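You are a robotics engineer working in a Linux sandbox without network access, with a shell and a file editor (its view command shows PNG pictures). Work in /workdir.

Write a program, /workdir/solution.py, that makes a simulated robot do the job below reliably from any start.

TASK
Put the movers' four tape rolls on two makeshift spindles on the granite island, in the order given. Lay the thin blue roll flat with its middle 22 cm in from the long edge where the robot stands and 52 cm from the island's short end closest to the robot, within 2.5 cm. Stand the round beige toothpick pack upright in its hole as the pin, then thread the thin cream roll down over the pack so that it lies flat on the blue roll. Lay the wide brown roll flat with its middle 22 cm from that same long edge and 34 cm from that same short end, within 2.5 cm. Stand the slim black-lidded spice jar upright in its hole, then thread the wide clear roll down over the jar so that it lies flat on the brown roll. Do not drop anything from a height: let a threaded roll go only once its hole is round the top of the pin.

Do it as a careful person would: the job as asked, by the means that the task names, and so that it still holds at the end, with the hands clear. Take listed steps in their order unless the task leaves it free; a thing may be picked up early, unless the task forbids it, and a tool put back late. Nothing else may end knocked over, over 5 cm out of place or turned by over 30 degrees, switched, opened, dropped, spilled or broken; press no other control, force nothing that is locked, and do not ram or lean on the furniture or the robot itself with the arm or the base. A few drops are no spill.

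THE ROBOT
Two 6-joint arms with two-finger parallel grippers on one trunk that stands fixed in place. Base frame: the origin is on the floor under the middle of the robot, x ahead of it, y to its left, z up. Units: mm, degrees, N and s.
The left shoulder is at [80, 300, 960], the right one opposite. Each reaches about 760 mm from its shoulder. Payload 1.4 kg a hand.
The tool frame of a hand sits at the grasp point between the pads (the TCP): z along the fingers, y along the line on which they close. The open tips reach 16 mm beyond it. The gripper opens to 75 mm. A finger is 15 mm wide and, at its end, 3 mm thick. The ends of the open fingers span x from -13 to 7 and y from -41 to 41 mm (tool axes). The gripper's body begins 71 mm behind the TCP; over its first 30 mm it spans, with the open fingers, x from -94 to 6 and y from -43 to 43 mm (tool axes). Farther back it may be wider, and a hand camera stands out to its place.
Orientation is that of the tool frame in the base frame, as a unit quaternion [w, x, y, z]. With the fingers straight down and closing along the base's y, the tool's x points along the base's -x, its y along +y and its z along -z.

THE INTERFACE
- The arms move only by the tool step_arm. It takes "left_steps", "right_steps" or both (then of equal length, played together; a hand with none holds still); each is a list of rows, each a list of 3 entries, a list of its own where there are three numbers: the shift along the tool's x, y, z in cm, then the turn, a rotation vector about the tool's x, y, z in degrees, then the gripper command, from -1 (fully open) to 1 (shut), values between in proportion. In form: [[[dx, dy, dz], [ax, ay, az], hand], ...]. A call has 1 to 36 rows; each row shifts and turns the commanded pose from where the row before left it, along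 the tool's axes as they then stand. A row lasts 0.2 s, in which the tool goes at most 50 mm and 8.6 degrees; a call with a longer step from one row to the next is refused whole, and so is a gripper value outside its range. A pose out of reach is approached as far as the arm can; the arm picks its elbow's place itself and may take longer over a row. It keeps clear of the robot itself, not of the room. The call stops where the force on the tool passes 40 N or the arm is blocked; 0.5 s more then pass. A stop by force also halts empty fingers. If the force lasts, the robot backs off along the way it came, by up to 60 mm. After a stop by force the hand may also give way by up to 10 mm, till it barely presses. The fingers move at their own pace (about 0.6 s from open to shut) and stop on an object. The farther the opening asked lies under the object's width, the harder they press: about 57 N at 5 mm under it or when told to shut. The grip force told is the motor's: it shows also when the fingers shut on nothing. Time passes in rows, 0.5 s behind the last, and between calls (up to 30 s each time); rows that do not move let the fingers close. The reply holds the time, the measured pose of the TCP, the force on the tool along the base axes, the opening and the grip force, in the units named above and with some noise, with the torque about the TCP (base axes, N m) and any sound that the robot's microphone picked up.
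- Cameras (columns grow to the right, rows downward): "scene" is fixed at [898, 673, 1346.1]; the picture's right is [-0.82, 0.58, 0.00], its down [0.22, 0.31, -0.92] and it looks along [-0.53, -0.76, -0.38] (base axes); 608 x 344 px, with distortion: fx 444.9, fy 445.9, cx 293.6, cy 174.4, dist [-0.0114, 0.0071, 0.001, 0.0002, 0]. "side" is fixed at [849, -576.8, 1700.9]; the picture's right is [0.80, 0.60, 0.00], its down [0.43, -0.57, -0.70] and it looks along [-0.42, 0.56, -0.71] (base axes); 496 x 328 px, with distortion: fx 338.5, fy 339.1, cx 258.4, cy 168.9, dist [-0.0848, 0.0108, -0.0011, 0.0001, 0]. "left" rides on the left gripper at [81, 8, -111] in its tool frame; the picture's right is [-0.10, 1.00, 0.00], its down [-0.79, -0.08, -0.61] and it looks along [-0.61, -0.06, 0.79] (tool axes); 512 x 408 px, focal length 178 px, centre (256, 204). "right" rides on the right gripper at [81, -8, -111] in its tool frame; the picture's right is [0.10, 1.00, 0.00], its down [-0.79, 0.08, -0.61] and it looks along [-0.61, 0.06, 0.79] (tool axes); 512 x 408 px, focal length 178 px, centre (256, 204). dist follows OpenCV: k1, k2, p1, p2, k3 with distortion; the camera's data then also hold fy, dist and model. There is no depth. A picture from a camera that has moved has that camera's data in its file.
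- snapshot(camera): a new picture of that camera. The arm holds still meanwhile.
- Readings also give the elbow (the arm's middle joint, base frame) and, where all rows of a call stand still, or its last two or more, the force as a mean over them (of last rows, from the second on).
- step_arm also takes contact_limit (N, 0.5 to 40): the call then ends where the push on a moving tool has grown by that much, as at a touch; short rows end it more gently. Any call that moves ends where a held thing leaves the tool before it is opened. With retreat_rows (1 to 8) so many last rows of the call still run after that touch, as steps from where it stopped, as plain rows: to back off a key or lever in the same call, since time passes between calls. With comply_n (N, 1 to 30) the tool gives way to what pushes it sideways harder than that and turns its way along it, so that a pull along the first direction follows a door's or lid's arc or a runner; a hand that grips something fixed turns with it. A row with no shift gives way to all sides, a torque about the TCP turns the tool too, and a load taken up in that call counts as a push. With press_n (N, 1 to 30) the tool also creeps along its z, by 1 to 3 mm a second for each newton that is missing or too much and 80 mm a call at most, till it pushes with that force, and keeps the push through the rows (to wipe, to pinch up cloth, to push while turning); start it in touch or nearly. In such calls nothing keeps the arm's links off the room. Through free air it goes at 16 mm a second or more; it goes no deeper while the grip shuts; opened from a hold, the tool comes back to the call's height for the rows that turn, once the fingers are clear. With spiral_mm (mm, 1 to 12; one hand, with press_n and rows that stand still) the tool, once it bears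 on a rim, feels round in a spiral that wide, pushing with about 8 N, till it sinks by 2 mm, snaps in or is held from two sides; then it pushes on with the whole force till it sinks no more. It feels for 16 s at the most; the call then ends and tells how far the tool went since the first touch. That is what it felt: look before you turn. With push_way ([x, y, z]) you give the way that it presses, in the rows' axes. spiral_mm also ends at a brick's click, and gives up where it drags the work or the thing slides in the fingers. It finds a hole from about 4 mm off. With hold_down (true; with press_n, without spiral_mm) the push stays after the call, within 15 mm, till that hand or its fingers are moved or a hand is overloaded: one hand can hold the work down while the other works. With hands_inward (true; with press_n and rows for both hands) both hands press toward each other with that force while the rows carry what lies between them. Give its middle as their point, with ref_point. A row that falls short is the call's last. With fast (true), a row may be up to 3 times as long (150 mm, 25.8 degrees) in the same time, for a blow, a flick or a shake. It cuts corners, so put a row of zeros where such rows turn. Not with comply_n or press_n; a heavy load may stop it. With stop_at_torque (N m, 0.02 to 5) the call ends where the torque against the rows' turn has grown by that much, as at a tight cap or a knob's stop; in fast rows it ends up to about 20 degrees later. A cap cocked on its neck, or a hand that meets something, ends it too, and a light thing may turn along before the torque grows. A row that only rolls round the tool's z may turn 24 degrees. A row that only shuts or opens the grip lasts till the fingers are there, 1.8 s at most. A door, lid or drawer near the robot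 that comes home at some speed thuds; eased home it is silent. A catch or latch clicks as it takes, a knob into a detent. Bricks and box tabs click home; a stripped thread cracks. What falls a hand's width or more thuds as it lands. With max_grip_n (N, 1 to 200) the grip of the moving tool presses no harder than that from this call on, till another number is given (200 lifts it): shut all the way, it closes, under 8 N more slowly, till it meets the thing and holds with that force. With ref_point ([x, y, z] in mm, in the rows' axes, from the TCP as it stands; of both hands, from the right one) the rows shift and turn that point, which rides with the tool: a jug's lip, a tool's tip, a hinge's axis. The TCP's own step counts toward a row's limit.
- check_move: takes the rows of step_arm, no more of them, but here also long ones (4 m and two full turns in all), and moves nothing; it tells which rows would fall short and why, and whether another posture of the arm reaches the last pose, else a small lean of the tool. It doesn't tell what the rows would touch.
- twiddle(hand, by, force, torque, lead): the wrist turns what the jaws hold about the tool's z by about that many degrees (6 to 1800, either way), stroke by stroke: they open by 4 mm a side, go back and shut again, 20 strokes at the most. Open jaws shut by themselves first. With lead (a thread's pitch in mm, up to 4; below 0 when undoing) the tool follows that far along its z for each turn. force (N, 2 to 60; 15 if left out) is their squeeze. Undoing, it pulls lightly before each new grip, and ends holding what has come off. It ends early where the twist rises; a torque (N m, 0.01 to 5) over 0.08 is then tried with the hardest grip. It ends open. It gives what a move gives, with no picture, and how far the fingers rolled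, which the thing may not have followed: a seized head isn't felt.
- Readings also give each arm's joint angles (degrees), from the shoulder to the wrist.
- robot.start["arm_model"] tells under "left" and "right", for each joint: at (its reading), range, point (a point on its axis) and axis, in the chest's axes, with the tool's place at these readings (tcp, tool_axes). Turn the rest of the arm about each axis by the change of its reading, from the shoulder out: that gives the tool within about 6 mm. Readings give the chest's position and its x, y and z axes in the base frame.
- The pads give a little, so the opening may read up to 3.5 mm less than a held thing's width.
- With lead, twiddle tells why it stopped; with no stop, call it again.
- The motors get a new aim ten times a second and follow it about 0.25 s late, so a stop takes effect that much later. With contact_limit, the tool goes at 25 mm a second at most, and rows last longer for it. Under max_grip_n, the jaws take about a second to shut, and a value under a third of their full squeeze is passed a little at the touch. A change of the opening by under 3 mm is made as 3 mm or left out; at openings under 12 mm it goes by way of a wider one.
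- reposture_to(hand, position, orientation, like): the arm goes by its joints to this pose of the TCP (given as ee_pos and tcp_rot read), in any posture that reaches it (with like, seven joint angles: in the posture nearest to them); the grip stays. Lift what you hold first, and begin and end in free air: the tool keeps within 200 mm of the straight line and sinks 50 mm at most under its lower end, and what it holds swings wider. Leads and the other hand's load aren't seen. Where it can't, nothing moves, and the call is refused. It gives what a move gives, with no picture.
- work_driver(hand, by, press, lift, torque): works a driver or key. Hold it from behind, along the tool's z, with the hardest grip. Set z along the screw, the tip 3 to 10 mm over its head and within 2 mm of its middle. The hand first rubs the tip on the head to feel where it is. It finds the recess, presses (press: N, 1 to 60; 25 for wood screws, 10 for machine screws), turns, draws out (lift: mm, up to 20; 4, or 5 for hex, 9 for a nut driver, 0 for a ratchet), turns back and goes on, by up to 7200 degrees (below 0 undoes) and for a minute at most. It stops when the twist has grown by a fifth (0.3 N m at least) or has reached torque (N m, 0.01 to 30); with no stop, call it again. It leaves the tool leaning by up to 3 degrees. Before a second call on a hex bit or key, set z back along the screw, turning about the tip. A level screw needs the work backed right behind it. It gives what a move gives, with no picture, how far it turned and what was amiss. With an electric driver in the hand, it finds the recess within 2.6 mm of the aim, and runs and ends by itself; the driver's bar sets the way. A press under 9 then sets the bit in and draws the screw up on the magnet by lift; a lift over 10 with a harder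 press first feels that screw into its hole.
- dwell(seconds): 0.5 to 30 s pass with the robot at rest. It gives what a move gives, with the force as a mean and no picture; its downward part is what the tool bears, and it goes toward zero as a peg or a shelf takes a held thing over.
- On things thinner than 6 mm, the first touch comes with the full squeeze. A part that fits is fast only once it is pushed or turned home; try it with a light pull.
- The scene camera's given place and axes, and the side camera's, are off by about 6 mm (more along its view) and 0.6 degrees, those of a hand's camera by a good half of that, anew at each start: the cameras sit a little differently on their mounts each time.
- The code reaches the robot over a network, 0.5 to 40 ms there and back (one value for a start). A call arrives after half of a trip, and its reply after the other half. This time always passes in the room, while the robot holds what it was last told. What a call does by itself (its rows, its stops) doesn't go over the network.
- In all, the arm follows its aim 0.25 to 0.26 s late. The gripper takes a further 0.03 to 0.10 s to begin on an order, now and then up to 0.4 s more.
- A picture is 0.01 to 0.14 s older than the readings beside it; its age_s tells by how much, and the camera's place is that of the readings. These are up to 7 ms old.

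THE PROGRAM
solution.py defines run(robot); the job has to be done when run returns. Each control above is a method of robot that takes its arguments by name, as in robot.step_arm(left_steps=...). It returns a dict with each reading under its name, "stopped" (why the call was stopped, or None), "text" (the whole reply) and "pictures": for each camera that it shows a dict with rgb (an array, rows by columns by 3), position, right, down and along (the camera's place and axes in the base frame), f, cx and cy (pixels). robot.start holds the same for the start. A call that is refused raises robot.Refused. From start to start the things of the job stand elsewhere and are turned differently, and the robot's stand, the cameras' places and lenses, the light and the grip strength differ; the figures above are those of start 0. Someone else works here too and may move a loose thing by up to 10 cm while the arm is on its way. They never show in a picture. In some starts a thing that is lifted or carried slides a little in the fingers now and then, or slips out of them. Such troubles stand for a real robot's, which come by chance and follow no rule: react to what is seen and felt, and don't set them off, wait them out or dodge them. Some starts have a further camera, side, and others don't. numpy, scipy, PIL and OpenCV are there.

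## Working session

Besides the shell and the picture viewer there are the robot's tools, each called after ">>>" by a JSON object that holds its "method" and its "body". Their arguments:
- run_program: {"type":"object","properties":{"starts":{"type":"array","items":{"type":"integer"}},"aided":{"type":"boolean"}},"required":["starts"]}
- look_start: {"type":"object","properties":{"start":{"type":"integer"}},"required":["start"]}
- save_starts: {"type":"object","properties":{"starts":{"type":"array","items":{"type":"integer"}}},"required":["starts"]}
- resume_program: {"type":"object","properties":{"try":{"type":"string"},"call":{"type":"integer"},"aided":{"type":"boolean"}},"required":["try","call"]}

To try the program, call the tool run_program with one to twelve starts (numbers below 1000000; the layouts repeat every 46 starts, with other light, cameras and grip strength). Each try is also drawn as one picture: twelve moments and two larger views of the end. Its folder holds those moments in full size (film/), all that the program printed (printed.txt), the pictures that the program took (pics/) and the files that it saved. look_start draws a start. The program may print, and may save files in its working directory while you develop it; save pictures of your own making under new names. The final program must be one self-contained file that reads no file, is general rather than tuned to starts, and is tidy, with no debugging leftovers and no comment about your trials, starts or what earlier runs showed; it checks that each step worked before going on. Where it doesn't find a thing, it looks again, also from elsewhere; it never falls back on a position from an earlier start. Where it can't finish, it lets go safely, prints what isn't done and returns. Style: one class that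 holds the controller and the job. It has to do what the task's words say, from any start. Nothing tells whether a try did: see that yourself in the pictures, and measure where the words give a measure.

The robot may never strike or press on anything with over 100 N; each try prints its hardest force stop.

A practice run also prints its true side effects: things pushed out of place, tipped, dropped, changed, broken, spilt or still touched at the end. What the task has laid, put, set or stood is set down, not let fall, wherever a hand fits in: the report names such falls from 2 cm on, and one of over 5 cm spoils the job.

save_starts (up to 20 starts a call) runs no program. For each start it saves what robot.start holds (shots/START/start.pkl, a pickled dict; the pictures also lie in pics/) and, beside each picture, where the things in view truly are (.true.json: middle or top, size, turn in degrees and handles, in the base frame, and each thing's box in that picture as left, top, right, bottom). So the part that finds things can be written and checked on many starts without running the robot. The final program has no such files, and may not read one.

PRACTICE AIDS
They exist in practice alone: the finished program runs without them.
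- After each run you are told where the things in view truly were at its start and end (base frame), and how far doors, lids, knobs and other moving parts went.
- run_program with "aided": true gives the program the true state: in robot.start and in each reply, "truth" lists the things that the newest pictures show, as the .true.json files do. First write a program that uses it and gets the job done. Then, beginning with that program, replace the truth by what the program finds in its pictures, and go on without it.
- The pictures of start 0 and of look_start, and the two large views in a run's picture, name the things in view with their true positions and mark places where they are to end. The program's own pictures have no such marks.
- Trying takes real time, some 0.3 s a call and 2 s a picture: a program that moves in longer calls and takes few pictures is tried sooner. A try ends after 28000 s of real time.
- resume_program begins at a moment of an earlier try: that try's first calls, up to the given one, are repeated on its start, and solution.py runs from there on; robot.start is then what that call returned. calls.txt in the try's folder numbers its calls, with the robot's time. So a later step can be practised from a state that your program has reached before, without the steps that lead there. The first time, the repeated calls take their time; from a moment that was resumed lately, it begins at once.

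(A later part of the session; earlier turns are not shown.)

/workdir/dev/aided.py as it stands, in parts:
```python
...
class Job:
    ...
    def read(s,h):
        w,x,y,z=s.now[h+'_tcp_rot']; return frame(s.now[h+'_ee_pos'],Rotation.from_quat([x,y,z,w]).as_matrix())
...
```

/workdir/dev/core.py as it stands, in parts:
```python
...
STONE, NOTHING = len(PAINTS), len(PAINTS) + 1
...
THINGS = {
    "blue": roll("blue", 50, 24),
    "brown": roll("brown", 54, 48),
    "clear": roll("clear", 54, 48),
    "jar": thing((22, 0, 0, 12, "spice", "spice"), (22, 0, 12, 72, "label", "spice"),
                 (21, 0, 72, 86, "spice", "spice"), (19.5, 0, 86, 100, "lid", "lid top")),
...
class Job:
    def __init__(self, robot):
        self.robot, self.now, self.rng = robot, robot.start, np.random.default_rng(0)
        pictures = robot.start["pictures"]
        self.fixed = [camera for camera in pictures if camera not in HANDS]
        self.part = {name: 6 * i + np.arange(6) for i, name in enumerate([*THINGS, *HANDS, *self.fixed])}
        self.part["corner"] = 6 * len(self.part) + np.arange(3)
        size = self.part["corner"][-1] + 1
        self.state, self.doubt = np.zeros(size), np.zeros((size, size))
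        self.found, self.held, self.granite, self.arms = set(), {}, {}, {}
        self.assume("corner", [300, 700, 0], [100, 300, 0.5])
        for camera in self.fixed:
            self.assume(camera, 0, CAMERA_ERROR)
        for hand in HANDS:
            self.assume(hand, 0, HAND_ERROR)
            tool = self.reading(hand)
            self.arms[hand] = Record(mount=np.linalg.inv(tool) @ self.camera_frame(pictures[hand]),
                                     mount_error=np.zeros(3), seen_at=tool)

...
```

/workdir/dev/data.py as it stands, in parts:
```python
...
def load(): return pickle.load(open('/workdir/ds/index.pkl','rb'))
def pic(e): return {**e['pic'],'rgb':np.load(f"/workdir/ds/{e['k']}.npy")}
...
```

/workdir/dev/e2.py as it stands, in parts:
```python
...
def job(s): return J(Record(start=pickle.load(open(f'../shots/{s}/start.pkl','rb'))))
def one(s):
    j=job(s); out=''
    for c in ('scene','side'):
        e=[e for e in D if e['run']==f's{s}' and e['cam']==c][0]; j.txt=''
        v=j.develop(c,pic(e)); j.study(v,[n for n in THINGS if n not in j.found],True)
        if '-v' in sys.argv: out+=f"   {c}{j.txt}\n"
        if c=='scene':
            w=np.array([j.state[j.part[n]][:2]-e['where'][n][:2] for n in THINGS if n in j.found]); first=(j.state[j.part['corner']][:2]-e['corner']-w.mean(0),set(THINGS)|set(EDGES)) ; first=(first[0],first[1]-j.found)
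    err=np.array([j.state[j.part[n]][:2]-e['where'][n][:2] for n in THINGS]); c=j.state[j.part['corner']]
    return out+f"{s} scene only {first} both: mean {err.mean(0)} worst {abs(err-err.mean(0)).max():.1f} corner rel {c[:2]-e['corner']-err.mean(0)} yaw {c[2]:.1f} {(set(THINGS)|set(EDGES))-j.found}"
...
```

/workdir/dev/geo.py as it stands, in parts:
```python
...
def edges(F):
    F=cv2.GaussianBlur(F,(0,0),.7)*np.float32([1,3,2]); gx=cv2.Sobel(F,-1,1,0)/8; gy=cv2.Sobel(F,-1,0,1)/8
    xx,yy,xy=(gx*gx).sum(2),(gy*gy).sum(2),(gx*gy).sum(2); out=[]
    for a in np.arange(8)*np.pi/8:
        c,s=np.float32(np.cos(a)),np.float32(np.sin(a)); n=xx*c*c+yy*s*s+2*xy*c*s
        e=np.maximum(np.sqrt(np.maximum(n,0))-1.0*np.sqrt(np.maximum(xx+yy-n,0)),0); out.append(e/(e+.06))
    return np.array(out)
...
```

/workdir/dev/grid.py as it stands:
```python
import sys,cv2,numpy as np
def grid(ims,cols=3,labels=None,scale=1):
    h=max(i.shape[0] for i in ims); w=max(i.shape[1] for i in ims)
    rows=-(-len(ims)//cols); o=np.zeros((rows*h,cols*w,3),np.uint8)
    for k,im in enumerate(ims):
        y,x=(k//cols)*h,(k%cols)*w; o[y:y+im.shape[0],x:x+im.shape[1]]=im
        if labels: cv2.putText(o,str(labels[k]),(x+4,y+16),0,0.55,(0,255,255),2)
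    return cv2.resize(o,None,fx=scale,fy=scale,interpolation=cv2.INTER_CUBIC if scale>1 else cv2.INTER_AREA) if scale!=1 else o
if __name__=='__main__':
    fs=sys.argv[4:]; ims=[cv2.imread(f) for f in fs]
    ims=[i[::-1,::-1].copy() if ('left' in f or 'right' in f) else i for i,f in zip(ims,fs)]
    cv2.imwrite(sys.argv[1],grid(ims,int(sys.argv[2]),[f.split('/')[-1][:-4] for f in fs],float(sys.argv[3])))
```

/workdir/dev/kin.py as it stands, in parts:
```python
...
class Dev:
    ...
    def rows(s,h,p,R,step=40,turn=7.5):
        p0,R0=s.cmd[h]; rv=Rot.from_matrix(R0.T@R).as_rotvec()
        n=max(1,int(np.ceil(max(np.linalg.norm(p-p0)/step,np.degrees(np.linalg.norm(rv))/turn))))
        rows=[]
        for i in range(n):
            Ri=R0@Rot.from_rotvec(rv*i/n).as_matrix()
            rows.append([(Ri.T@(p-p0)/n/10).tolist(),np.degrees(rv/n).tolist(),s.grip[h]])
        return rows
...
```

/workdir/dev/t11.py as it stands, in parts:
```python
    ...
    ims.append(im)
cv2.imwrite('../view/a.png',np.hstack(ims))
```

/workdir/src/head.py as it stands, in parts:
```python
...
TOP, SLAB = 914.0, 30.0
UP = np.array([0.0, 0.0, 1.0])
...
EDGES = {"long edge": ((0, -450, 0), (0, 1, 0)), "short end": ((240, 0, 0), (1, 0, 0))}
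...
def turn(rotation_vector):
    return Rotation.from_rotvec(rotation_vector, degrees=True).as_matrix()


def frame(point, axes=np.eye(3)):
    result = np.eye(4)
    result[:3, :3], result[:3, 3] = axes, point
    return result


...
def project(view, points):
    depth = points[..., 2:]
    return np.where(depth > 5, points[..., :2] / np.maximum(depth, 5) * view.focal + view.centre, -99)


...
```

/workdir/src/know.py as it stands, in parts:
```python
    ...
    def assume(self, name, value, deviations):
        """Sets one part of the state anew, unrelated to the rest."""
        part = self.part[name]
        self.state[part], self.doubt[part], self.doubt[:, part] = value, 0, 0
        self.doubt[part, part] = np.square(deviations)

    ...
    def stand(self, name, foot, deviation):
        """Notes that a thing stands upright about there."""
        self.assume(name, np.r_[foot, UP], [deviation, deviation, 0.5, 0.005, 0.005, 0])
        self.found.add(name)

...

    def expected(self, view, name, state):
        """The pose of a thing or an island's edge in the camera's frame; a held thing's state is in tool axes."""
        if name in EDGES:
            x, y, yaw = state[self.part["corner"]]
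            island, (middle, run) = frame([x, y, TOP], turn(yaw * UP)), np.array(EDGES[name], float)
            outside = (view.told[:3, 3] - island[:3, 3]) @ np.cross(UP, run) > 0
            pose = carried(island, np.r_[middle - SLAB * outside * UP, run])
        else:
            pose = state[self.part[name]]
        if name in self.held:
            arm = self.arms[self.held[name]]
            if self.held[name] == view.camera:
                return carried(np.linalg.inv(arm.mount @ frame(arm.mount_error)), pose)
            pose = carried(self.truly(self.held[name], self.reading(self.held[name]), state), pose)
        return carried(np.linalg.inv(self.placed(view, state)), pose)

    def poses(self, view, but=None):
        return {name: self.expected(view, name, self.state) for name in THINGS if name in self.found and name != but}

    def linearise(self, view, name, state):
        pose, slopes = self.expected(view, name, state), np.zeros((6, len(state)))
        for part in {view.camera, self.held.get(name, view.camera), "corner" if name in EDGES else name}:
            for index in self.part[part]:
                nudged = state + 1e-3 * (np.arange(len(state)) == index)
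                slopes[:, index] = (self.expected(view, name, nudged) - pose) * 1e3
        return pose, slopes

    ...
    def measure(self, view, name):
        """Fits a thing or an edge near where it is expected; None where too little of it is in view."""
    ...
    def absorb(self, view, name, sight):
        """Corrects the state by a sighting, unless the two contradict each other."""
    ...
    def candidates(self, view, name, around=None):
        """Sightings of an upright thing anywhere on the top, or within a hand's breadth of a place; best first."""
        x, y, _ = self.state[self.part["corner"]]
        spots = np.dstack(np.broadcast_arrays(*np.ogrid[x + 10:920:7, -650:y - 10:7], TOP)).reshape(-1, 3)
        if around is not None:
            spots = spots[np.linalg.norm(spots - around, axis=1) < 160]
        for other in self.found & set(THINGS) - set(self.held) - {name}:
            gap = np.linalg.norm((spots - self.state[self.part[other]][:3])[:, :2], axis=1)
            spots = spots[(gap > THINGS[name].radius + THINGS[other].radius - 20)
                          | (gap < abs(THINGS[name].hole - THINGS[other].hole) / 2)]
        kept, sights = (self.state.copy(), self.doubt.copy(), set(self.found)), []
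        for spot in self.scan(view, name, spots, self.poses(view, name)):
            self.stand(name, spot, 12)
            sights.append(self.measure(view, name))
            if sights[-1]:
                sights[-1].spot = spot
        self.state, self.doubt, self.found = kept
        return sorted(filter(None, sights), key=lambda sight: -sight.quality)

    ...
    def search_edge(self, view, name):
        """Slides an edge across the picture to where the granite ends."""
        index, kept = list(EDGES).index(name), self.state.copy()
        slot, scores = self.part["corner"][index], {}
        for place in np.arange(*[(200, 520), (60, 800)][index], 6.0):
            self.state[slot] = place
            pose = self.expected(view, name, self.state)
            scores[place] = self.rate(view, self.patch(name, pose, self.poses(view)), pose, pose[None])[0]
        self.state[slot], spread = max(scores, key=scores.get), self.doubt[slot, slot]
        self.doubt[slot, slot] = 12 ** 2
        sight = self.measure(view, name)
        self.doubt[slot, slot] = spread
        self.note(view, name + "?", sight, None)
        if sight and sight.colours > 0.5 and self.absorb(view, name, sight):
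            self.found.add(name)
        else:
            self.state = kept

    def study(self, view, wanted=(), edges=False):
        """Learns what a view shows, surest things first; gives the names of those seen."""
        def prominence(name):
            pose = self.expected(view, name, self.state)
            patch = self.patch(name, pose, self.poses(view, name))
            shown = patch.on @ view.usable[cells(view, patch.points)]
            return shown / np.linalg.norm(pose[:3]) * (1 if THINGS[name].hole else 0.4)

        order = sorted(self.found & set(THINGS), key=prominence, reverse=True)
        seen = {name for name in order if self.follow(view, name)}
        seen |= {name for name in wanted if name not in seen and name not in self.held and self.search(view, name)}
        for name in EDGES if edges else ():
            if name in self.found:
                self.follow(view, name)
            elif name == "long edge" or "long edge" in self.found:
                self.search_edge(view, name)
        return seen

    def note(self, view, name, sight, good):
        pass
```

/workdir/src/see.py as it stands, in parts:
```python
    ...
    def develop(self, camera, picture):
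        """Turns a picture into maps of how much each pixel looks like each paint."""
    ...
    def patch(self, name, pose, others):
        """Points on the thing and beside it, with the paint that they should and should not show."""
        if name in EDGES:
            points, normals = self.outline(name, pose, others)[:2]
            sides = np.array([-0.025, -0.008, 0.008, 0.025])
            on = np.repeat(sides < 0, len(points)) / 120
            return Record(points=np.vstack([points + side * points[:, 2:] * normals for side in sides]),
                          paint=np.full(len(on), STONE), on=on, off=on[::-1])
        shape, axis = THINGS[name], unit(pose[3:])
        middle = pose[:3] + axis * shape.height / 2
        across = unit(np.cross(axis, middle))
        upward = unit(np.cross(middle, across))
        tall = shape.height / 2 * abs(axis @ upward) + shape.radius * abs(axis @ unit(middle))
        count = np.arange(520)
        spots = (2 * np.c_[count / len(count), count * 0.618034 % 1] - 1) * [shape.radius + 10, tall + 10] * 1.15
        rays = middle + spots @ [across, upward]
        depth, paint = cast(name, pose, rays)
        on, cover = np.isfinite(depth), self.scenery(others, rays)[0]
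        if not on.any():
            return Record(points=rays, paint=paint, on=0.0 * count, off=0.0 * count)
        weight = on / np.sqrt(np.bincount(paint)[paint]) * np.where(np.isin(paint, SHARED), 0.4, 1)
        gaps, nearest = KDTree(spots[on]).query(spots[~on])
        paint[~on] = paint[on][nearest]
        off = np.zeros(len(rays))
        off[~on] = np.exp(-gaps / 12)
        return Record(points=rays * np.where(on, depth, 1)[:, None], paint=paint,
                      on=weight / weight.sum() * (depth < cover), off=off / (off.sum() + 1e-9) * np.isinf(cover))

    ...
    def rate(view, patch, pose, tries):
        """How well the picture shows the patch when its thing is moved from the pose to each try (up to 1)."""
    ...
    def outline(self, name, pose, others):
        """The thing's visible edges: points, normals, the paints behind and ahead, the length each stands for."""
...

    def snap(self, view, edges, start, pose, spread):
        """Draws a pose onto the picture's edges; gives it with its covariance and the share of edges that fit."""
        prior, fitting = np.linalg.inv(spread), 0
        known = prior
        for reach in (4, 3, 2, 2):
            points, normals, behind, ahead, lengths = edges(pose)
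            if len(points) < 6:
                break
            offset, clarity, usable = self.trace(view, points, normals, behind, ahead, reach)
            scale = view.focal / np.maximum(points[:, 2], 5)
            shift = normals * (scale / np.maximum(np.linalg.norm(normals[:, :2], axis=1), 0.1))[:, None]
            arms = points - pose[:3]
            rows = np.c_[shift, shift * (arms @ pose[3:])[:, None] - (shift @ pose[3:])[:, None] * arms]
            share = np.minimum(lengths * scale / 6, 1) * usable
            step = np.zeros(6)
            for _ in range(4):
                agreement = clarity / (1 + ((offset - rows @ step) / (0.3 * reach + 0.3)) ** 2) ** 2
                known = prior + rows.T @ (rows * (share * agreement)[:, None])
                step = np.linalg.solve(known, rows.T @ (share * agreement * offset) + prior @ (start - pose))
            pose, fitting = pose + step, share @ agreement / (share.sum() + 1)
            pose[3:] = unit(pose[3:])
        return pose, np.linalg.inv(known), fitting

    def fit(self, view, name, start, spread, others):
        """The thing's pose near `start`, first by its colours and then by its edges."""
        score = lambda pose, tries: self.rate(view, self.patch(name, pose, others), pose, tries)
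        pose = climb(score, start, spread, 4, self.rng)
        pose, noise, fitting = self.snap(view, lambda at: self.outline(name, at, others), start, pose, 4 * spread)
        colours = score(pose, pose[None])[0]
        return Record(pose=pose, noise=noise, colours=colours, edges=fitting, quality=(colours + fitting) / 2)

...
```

```bash
cd /workdir/src; python - <<'EOF'
s=open('see.py').read()
s=s.replace('''    def snap(self, view, edges, start, pose, spread):''','''    def snap(self, view, name, start, spread, others):''')
s=s.replace('''        prior, fitting = np.linalg.inv(spread), 0
        known = prior
''','''        pose, prior, known, fitting = start, np.linalg.inv(2 * spread), 0, 0
''')
s=s.replace("= edges(pose)","= self.outline(name, pose, others)")
s=s.replace('''                known = prior + rows.T @ (rows * (share * agreement)[:, None])
                step = np.linalg.solve(known, rows''','''                known = rows.T @ (rows * (share * (agreement + 0.03))[:, None])
                step = np.linalg.solve(known + prior, rows''')
s=s.replace("return pose, np.linalg.inv(known), fitting","return pose, np.linalg.inv(known + prior / 100), fitting")
s=s.replace("self.snap(view, lambda at: self.outline(name, at, others), start, pose, 4 * spread)","self.snap(view, name, pose, spread, others)")
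open('see.py','w').write(s)
s=open('know.py').read()
s=s.replace('x, y, yaw = state[self.part["corner"]]\n            island, (middle, run) = frame([x, y, TOP], turn(yaw * UP)), np.array(EDGES[name], float)','island, (middle, run) = self.island(state), np.array(EDGES[name], float)')
s=s.replace('''    def expected(self''','''    def island(self, state):
        """The frame of the island's near corner."""
        x, y, yaw = (state[self.part[name][0]] for name in (*EDGES, "yaw"))
        return frame(turn(yaw * UP) @ [x, y, TOP], turn(yaw * UP))

    def expected(self''')
s=s.replace('{view.camera, self.held.get(name, view.camera), "corner" if name in EDGES else name}','{view.camera, name, self.held.get(name, "yaw")}')
s=s.replace('x, y, _ = self.state[self.part["corner"]]','x, y = self.island(self.state)[:2, 3]')
old=s[s.index("        index, kept = list(EDGES)"):s.index("    def study")]
s=s.replace(old,'''        kept, scores = self.state[self.part[name]], {}
        for place in np.arange(*((200, 520) if name == "long edge" else (60, 800)), 6.0):
            self.assume(name, place, 12)
            pose = self.expected(view, name, self.state)
            scores[place] = self.rate(view, self.patch(name, pose, self.poses(view)), pose, pose[None])[0]
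        self.assume(name, max(scores, key=scores.get), 12)
        sight = self.measure(view, name)
        self.note(view, name + "?", sight, True)
        self.assume(name, kept, 300)
        if sight and sight.colours > 0.5:
            self.assume(name, max(scores, key=scores.get), 50)
            self.absorb(view, name, sight)
            self.found.add(name)

''')
open('know.py','w').write(s)
s=open('init.py').read()
s=s.replace('''        self.part["corner"] = 6 * len(self.part) + np.arange(3)
        size = self.part["corner"][-1] + 1
''','''        size = 6 * len(self.part) + 3
        self.part.update({name: [size - 1 - i] for i, name in enumerate([*EDGES, "yaw"])})
''').replace('''        self.assume("corner", [300, 700, 0], [100, 300, 0.5])
''','''        self.assume("long edge", 300, 300)
        self.assume("short end", 650, 300)
        self.assume("yaw", 0, 0.5)
''')
open('init.py','w').write(s)
s=open('../dev/e2.py').read()
s=s.replace("j.state[j.part['corner']][:2]","j.island(j.state)[:2,3]").replace("c=j.state[j.part['corner']]","c=np.r_[j.island(j.state)[:2,3],j.state[j.part['yaw']]]")
open('../dev/e2.py','w').write(s)
EOF
cat head.py init.py see.py know.py > ../dev/core.py; cd ../dev; export OMP_NUM_THREADS=1 OPENBLAS_NUM_THREADS=1; time python e2.py
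```

```text
0 scene only (array([  2.1, 188.7]), {'short end'}) both: mean [-3.9 -4.2] worst 2.2 corner rel [  3.5 -10. ] yaw -0.0 set()
1 scene only (array([ 4.6, -0.7]), set()) both: mean [-12.2   7.6] worst 4.3 corner rel [ 3.8 -1.2] yaw -0.0 set()
2 scene only (array([-3.2,  0.7]), set()) both: mean [-9.  10.6] worst 4.6 corner rel [ 0.3 -1.9] yaw -0.0 set()
3 scene only (array([-1. , -0.9]), set()) both: mean [-5.7  2.3] worst 2.2 corner rel [ 4.1 -4.4] yaw -0.0 set()
4 scene only (array([2.5, 2.3]), set()) both: mean [-7.7  8. ] worst 2.1 corner rel [ 4.4 -8.2] yaw -0.1 set()
5 scene only (array([1. , 6.2]), set()) both: mean [-4.8 15.3] worst 7.8 corner rel [1.8 3.4] yaw 0.1 set()
6 scene only (array([  0.8, 235.7]), {'short end'}) both: mean [  0.2 -15.2] worst 4.8 corner rel [-1.1  0.8] yaw -0.1 set()
7 scene only (array([2.8, 1.5]), set()) both: mean [2.5 1.5] worst 2.8 corner rel [1.9 0.7] yaw -0.1 set()
8 scene only (array([1.5, 1.2]), set()) both: mean [-9.6 15.8] worst 4.7 corner rel [ 2.3 -1.5] yaw 0.0 set()
9 scene only (array([ 2.5, -4.6]), set()) both: mean [-2.1  7.3] worst 5.1 corner rel [ 2.1 -3. ] yaw -0.0 set()
10 scene only (array([-0.3, -3. ]), set()) both: mean [-10.    2.4] worst 3.7 corner rel [ 0.7 -4.1] yaw -0.0 set()
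11 scene only (array([-2.8,  2.4]), set()) both: mean [-9.2 17.8] worst 6.5 corner rel [-1.   1.3] yaw -0.0 set()
12 scene only (array([ 2.5, -5. ]), set()) both: mean [-4.8 10.9] worst 2.6 corner rel [ 2.7 -3.8] yaw -0.0 set()
13 scene only (array([3. , 2.1]), set()) both: mean [-13.    2.8] worst 3.8 corner rel [ 3.8 -0. ] yaw -0.0 set()
14 scene only (array([4.5, 2.5]), set()) both: mean [-8.1 -7.8] worst 5.4 corner rel [1.6 1.4] yaw -0.1 set()
15 scene only (array([-69.5, 428.1]), {'short end', 'long edge'}) both: mean [-5.8 -0.1] worst 2.2 corner rel [-74.2 420.1] yaw 0.0 {'short end', 'long edge'}
16 scene only (array([ -6.7, 397.6]), {'short end', 'cream', 'long edge'}) both: mean [-15.8 -12.1] worst 1.7 corner rel [ 0.5 -8.5] yaw 0.0 set()
17 scene only (array([-79. , 227.3]), {'short end', 'long edge'}) both: mean [0.9 1.4] worst 3.3 corner rel [ 3.5 -3.8] yaw -0.1 set()
18 scene only (array([ -0.1, -51.6]), set()) both: mean [ 2.6 -4.7] worst 2.1 corner rel [  2.5 -31.9] yaw 0.3 set()
19 scene only (array([-0.1, -4.9]), set()) both: mean [-11.9   4.4] worst 3.5 corner rel [ 3.3 -4.4] yaw 0.0 set()
20 scene only (array([0.8, 3.2]), set()) both: mean [-3.  10.5] worst 5.0 corner rel [0.4 1.3] yaw -0.0 set()
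21 scene only (array([ 3.3, -3. ]), set()) both: mean [-3.7  9.7] worst 2.6 corner rel [ 5.3 -4.3] yaw -0.1 set()
22 scene only (array([ 1.2, -5.1]), set()) both: mean [-10.    9.5] worst 4.2 corner rel [ 2.2 -2.7] yaw 0.0 set()
23 scene only (array([-11.3, 468.8]), {'short end', 'long edge'}) both: mean [-11.1  -0.2] worst 2.8 corner rel [-18.9 470.2] yaw 0.0 {'short end', 'long edge'}
24 scene only (array([-0. ,  1.4]), set()) both: mean [-6.8  3.1] worst 1.5 corner rel [ 2.4 -1.3] yaw 0.0 set()
25 scene only (array([  1.9, 184.4]), {'short end'}) both: mean [ 0.1 -5.5] worst 1.7 corner rel [ 2.6 -6.2] yaw 0.0 set()
26 scene only (array([  3.4, 172.9]), {'short end'}) both: mean [-4.5 -0.6] worst 4.1 corner rel [ 2.  -1.9] yaw -0.1 set()
27 scene only (array([  4.9, 189.6]), {'short end'}) both: mean [ -5. -10.] worst 2.2 corner rel [  6.  179.7] yaw -0.0 {'short end'}
28 scene only (array([-1.4,  0.3]), set()) both: mean [-8.9  7.4] worst 4.5 corner rel [ 0.8 -0.4] yaw 0.1 set()
29 scene only (array([-1.9,  6.6]), set()) both: mean [-8.9  5.9] worst 2.9 corner rel [3.  0.6] yaw -0.0 set()
30 scene only (array([-4. , 10.3]), set()) both: mean [-2.1  7.3] worst 1.2 corner rel [0.9 1.3] yaw 0.2 set()
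31 scene only (array([-1.2, -1.9]), set()) both: mean [-5.1 -0. ] worst 2.9 corner rel [ 3.2 -3.7] yaw 0.1 set()
32 scene only (array([-1.9,  2.5]), set()) both: mean [-13.   17.9] worst 5.2 corner rel [ 1.2 -0.4] yaw 0.0 set()
33 scene only (array([ -3.5, -69.1]), set()) both: mean [  3.  -11.2] worst 2.0 corner rel [  0.2 -11.4] yaw 0.3 set()
real	0m37.916s
user	1m13.297s
sys	0m0.822s
```

```bash
cd /workdir/dev; export OMP_NUM_THREADS=1; python e2.py -v 15 23 27 18 33 16 0; cat > e3.py <<'EOF'
from e2 import *
from grid import grid
ims=[];lab=[]
for s,c in ((15,'scene'),(15,'side'),(23,'side'),(27,'side'),(18,'scene'),(33,'scene')):
    j=job(s); e=[e for e in D if e['run']==f's{s}' and e['cam']==c][0]; v=j.develop(c,pic(e))
    ims+=[pic(e)['rgb'][:,:,::-1].copy(),np.repeat((v.paints[STONE]*255).astype(np.uint8)[...,None],3,2)]; lab+=[f'{s} {c}','']
ims=[cv2.copyMakeBorder(i,0,400-i.shape[0],0,620-i.shape[1],0) for i in ims]
cv2.imwrite('../view/a.png',grid(ims,4,lab,.8))
EOF
python e3.py
```

```text
   scene blue?:0.62/0.66/-1 brown?:0.81/0.67/-1 clear?:0.87/0.62/-1 jar?:0.70/0.65/-1 cream?:0.67/0.62/-1 pack?:0.52/0.60/-1 long edge?:0.41/0.30/-1
   side cream:0.73/0.57/3 blue:0.59/0.59/1 clear:0.80/0.64/2 brown:0.75/0.58/1 pack:0.41/0.57/1 jar:0.55/0.59/0 long edge?:0.43/0.47/-1
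15 scene only (array([-69.5, 428.1]), {'long edge', 'short end'}) both: mean [-5.8 -0.1] worst 2.2 corner rel [-74.2 420.1] yaw 0.0 {'long edge', 'short end'}
   scene blue?:0.60/0.68/-1 brown?:0.80/0.71/-1 clear?:0.88/0.73/-1 jar?:0.74/0.63/-1 cream?:0.48/0.51/-1 pack?:0.45/0.59/-1 long edge?:0.32/0.40/-1
   side cream:0.66/0.63/2 blue:0.68/0.64/0 brown:0.74/0.57/0 clear:0.82/0.63/0 pack:0.54/0.56/1 jar:0.57/0.65/1 long edge?:0.31/0.36/-1
23 scene only (array([-11.3, 468.8]), {'long edge', 'short end'}) both: mean [-11.1  -0.2] worst 2.8 corner rel [-18.9 470.2] yaw 0.0 {'long edge', 'short end'}
   scene blue?:0.67/0.66/-1 brown?:0.81/0.63/-1 clear?:0.81/0.62/-1 jar?:0.75/0.62/-1 cream?:0.76/0.69/-1 pack?:0.52/0.62/-1 long edge?:0.66/0.53/-1 short end?:-
   side cream:0.48/0.56/6 blue:0.53/0.61/1 brown:0.51/0.66/1 clear:0.72/0.61/0 pack:0.17/0.09/-1! jar:0.38/0.62/0 long edge:0.24/0.50/-1! short end?:0.34/0.48/-1
27 scene only (array([  4.9, 189.6]), {'short end'}) both: mean [ -5. -10.] worst 2.2 corner rel [  6.  179.7] yaw -0.0 {'short end'}
   scene blue?:0.65/0.58/-1 brown?:0.79/0.57/-1 clear?:0.81/0.61/-1 jar?:0.61/0.63/-1 cream?:0.69/0.57/-1 pack?:0.42/0.47/-1 long edge?:0.79/0.51/-1 short end?:0.67/0.07/-1
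   side cream:0.65/0.60/4 blue:0.61/0.53/2 brown:0.76/0.55/1 clear:0.81/0.58/1 pack:0.35/0.59/1 jar:0.58/0.60/1 long edge:0.91/0.71/0 short end:0.78/0.80/25
18 scene only (array([ -0.1, -51.6]), set()) both: mean [ 2.6 -4.7] worst 2.1 corner rel [  2.5 -31.9] yaw 0.3 set()
   scene blue?:0.68/0.64/-1 brown?:0.79/0.70/-1 clear?:0.87/0.62/-1 jar?:0.67/0.65/-1 cream?:0.75/0.66/-1 pack?:0.54/0.49/-1 long edge?:0.78/0.56/-1 short end?:0.96/0.00/-1
   side cream:0.69/0.65/9 blue:0.65/0.61/1 brown:0.78/0.58/1 clear:0.85/0.66/1 pack:0.42/0.47/1 jar:0.66/0.63/1 long edge:0.87/0.58/0 short end:0.82/0.75/3
33 scene only (array([ -3.5, -69.1]), set()) both: mean [  3.  -11.2] worst 2.0 corner rel [  0.2 -11.4] yaw 0.3 set()
   scene blue?:0.61/0.71/-1 brown?:0.65/0.60/-1 clear?:0.91/0.66/-1 jar?:0.75/0.56/-1 cream?:0.27/0.35/-1! pack?:0.37/0.56/-1 long edge?:0.48/0.65/-1
   side blue:0.66/0.60/6 brown:0.65/0.62/1 clear:0.80/0.62/1 pack:0.32/0.67/1 jar:0.58/0.66/0 cream?:0.47/0.60/-1 long edge?:0.58/0.55/-1 short end?:0.84/0.84/-1
16 scene only (array([ -6.7, 397.6]), {'long edge', 'cream', 'short end'}) both: mean [-15.8 -12.1] worst 1.7 corner rel [ 0.5 -8.5] yaw 0.0 set()
   scene blue?:0.69/0.69/-1 brown?:0.80/0.72/-1 clear?:0.78/0.54/-1 jar?:0.72/0.62/-1 cream?:0.60/0.61/-1 pack?:0.49/0.60/-1 long edge?:0.57/0.55/-1 short end?:-
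   side cream:0.79/0.64/4 blue:0.60/0.63/1 clear:0.82/0.57/2 brown:0.79/0.62/2 pack:0.44/0.55/0 jar:0.60/0.63/0 long edge:0.66/0.65/0 short end?:0.97/0.82/-1
0 scene only (array([  2.1, 188.7]), {'short end'}) both: mean [-3.9 -4.2] worst 2.2 corner rel [  3.5 -10. ] yaw -0.0 set()
```

View /workdir/view/a.png

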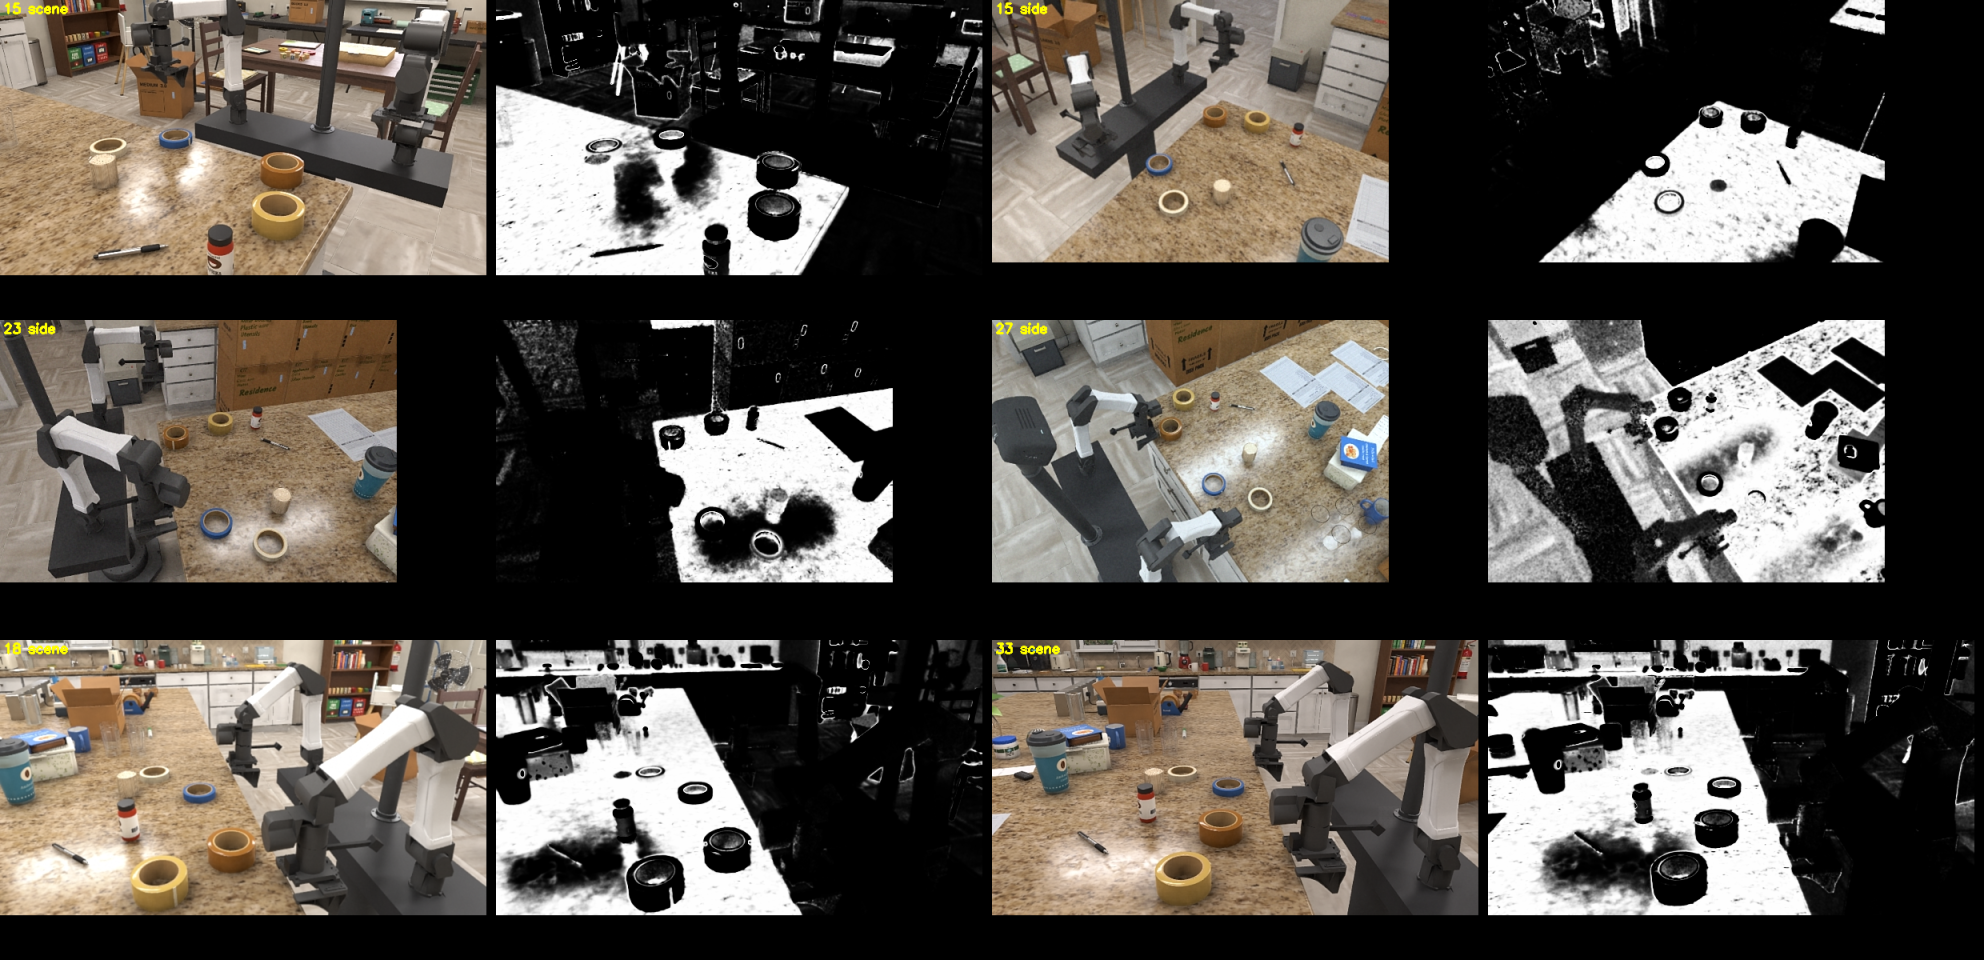

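```bash
cd /workdir/dev; cat > t14.py <<'EOF'
import pickle,numpy as np
np.set_printoptions(precision=3,suppress=True,linewidth=200)
R=pickle.load(open('../ds/colours.pkl','rb'))
f=lambda S:np.c_[S[:,0],S[:,2],S[:,1]-.55*S[:,2]]
def ref(g,lo,hi):
    a,b=np.percentile(g[:,1],[lo,hi]); return np.median(g[(g[:,1]>=a)&(g[:,1]<=b)],0)
for lo,hi in((0,100),(30,95),(50,95),(70,95)):
    print(lo,hi,'shift',np.median([ref(f(r[2]['granite']),lo,hi) for r in R],0))
    for n in('cream side','pack side','clear side','label','pack top'):
        M=np.array([np.median(f(r[2][n]),0)-ref(f(r[2]['granite']),lo,hi) for r in R if n in r[2]]); d=abs(M-np.median(M,0))
        print('   ',n,1.48*np.median(d,0),np.percentile(d,97,axis=0))
EOF
python t14.py
cat > e4.py <<'EOF'
from e2 import *
from grid import grid
ims=[];lab=[]
for run,tag in [('007_start21','cream near'),('007_start27','brown near'),('007_start8','blue near'),('007_start8','pack far'),('007_start8','jar near'),('007_start33','clear near')]:
    e=[e for e in D if e['run']==run and e['tag']==tag][0]; n=tag.split()[0]; j=job(e['start']); j.now=e['state']
    for k in THINGS: j.stand(k,e['where'][k],1)
    p=pic(e); v=j.develop(e['cam'],p); j.txt=''; j.study(v); si=j.measure(v,n); print(j.txt)
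    uv=project(v,j.outline(n,si.pose,j.poses(v,n))[0]); c=((uv.max(0)+uv.min(0))/2).astype(int); r=int((uv.max(0)-uv.min(0)).max()/2+6); s=620/(2*r)
    M=np.array([[-s,0,310+s*c[0]],[0,-s,310+s*c[1]]]); im=cv2.warpAffine(p['rgb'][:,:,::-1],M,(620,620),flags=cv2.INTER_CUBIC)
    for q in uv@M[:,:2].T+M[:,2]: cv2.circle(im,tuple(np.round(q).astype(int)),2,(0,255,0),-1)
    ims.append(im); lab.append(tag)
cv2.imwrite('../view/a.png',grid(ims,3,lab))
EOF
python e4.py
```

```text
0 100 shift [0.    0.    0.001]
    cream side [0.13  0.021 0.005] [0.275 0.064 0.014]
    pack side [0.096 0.018 0.004] [0.269 0.055 0.013]
    clear side [0.081 0.023 0.009] [0.217 0.059 0.026]
    label [0.088 0.022 0.007] [0.359 0.053 0.032]
    pack top [0.047 0.016 0.011] [0.109 0.081 0.082]
30 95 shift [-0.018  0.011 -0.   ]
    cream side [0.137 0.021 0.005] [0.276 0.066 0.013]
    pack side [0.093 0.017 0.004] [0.272 0.049 0.014]
    clear side [0.078 0.021 0.009] [0.237 0.058 0.026]
    label [0.087 0.021 0.007] [0.367 0.053 0.032]
    pack top [0.04  0.017 0.01 ] [0.111 0.083 0.082]
50 95 shift [-0.04   0.021  0.   ]
    cream side [0.132 0.02  0.006] [0.278 0.06  0.014]
    pack side [0.094 0.015 0.005] [0.27  0.047 0.013]
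    clear side [0.079 0.02  0.009] [0.242 0.057 0.026]
    label [0.088 0.021 0.007] [0.359 0.054 0.032]
    pack top [0.038 0.017 0.01 ] [0.108 0.083 0.082]
70 95 shift [-0.071  0.034  0.001]
    cream side [0.128 0.02  0.006] [0.287 0.061 0.016]
    pack side [0.092 0.017 0.005] [0.269 0.047 0.017]
    clear side [0.081 0.02  0.01 ] [0.258 0.058 0.025]
    label [0.096 0.021 0.008] [0.368 0.053 0.033]
    pack top [0.047 0.017 0.01 ] [0.113 0.087 0.081]
 cream:0.84/0.55/4 pack:0.74/0.49/2 blue:0.35/0.60/5 jar:0.61/0.63/1 clear:- brown:-
 brown:0.63/0.47/3 clear:0.75/0.58/2 cream:0.65/0.61/1 blue:0.66/0.83/2 jar:0.30/0.60/0 pack:0.13/0.47/-1!
 blue:0.80/0.62/1 cream:0.64/0.58/2 brown:0.72/0.53/4 clear:0.58/0.52/1 pack:- jar:-
 blue:0.78/0.60/2 cream:0.68/0.56/1 clear:0.79/0.59/1 pack:0.58/0.55/2 jar:0.55/0.57/0 brown:-
 clear:0.45/0.61/3 jar:0.65/0.62/1 brown:- cream:- pack:- blue:-
 clear:0.75/0.67/3 brown:- jar:- cream:- pack:- blue:-
```

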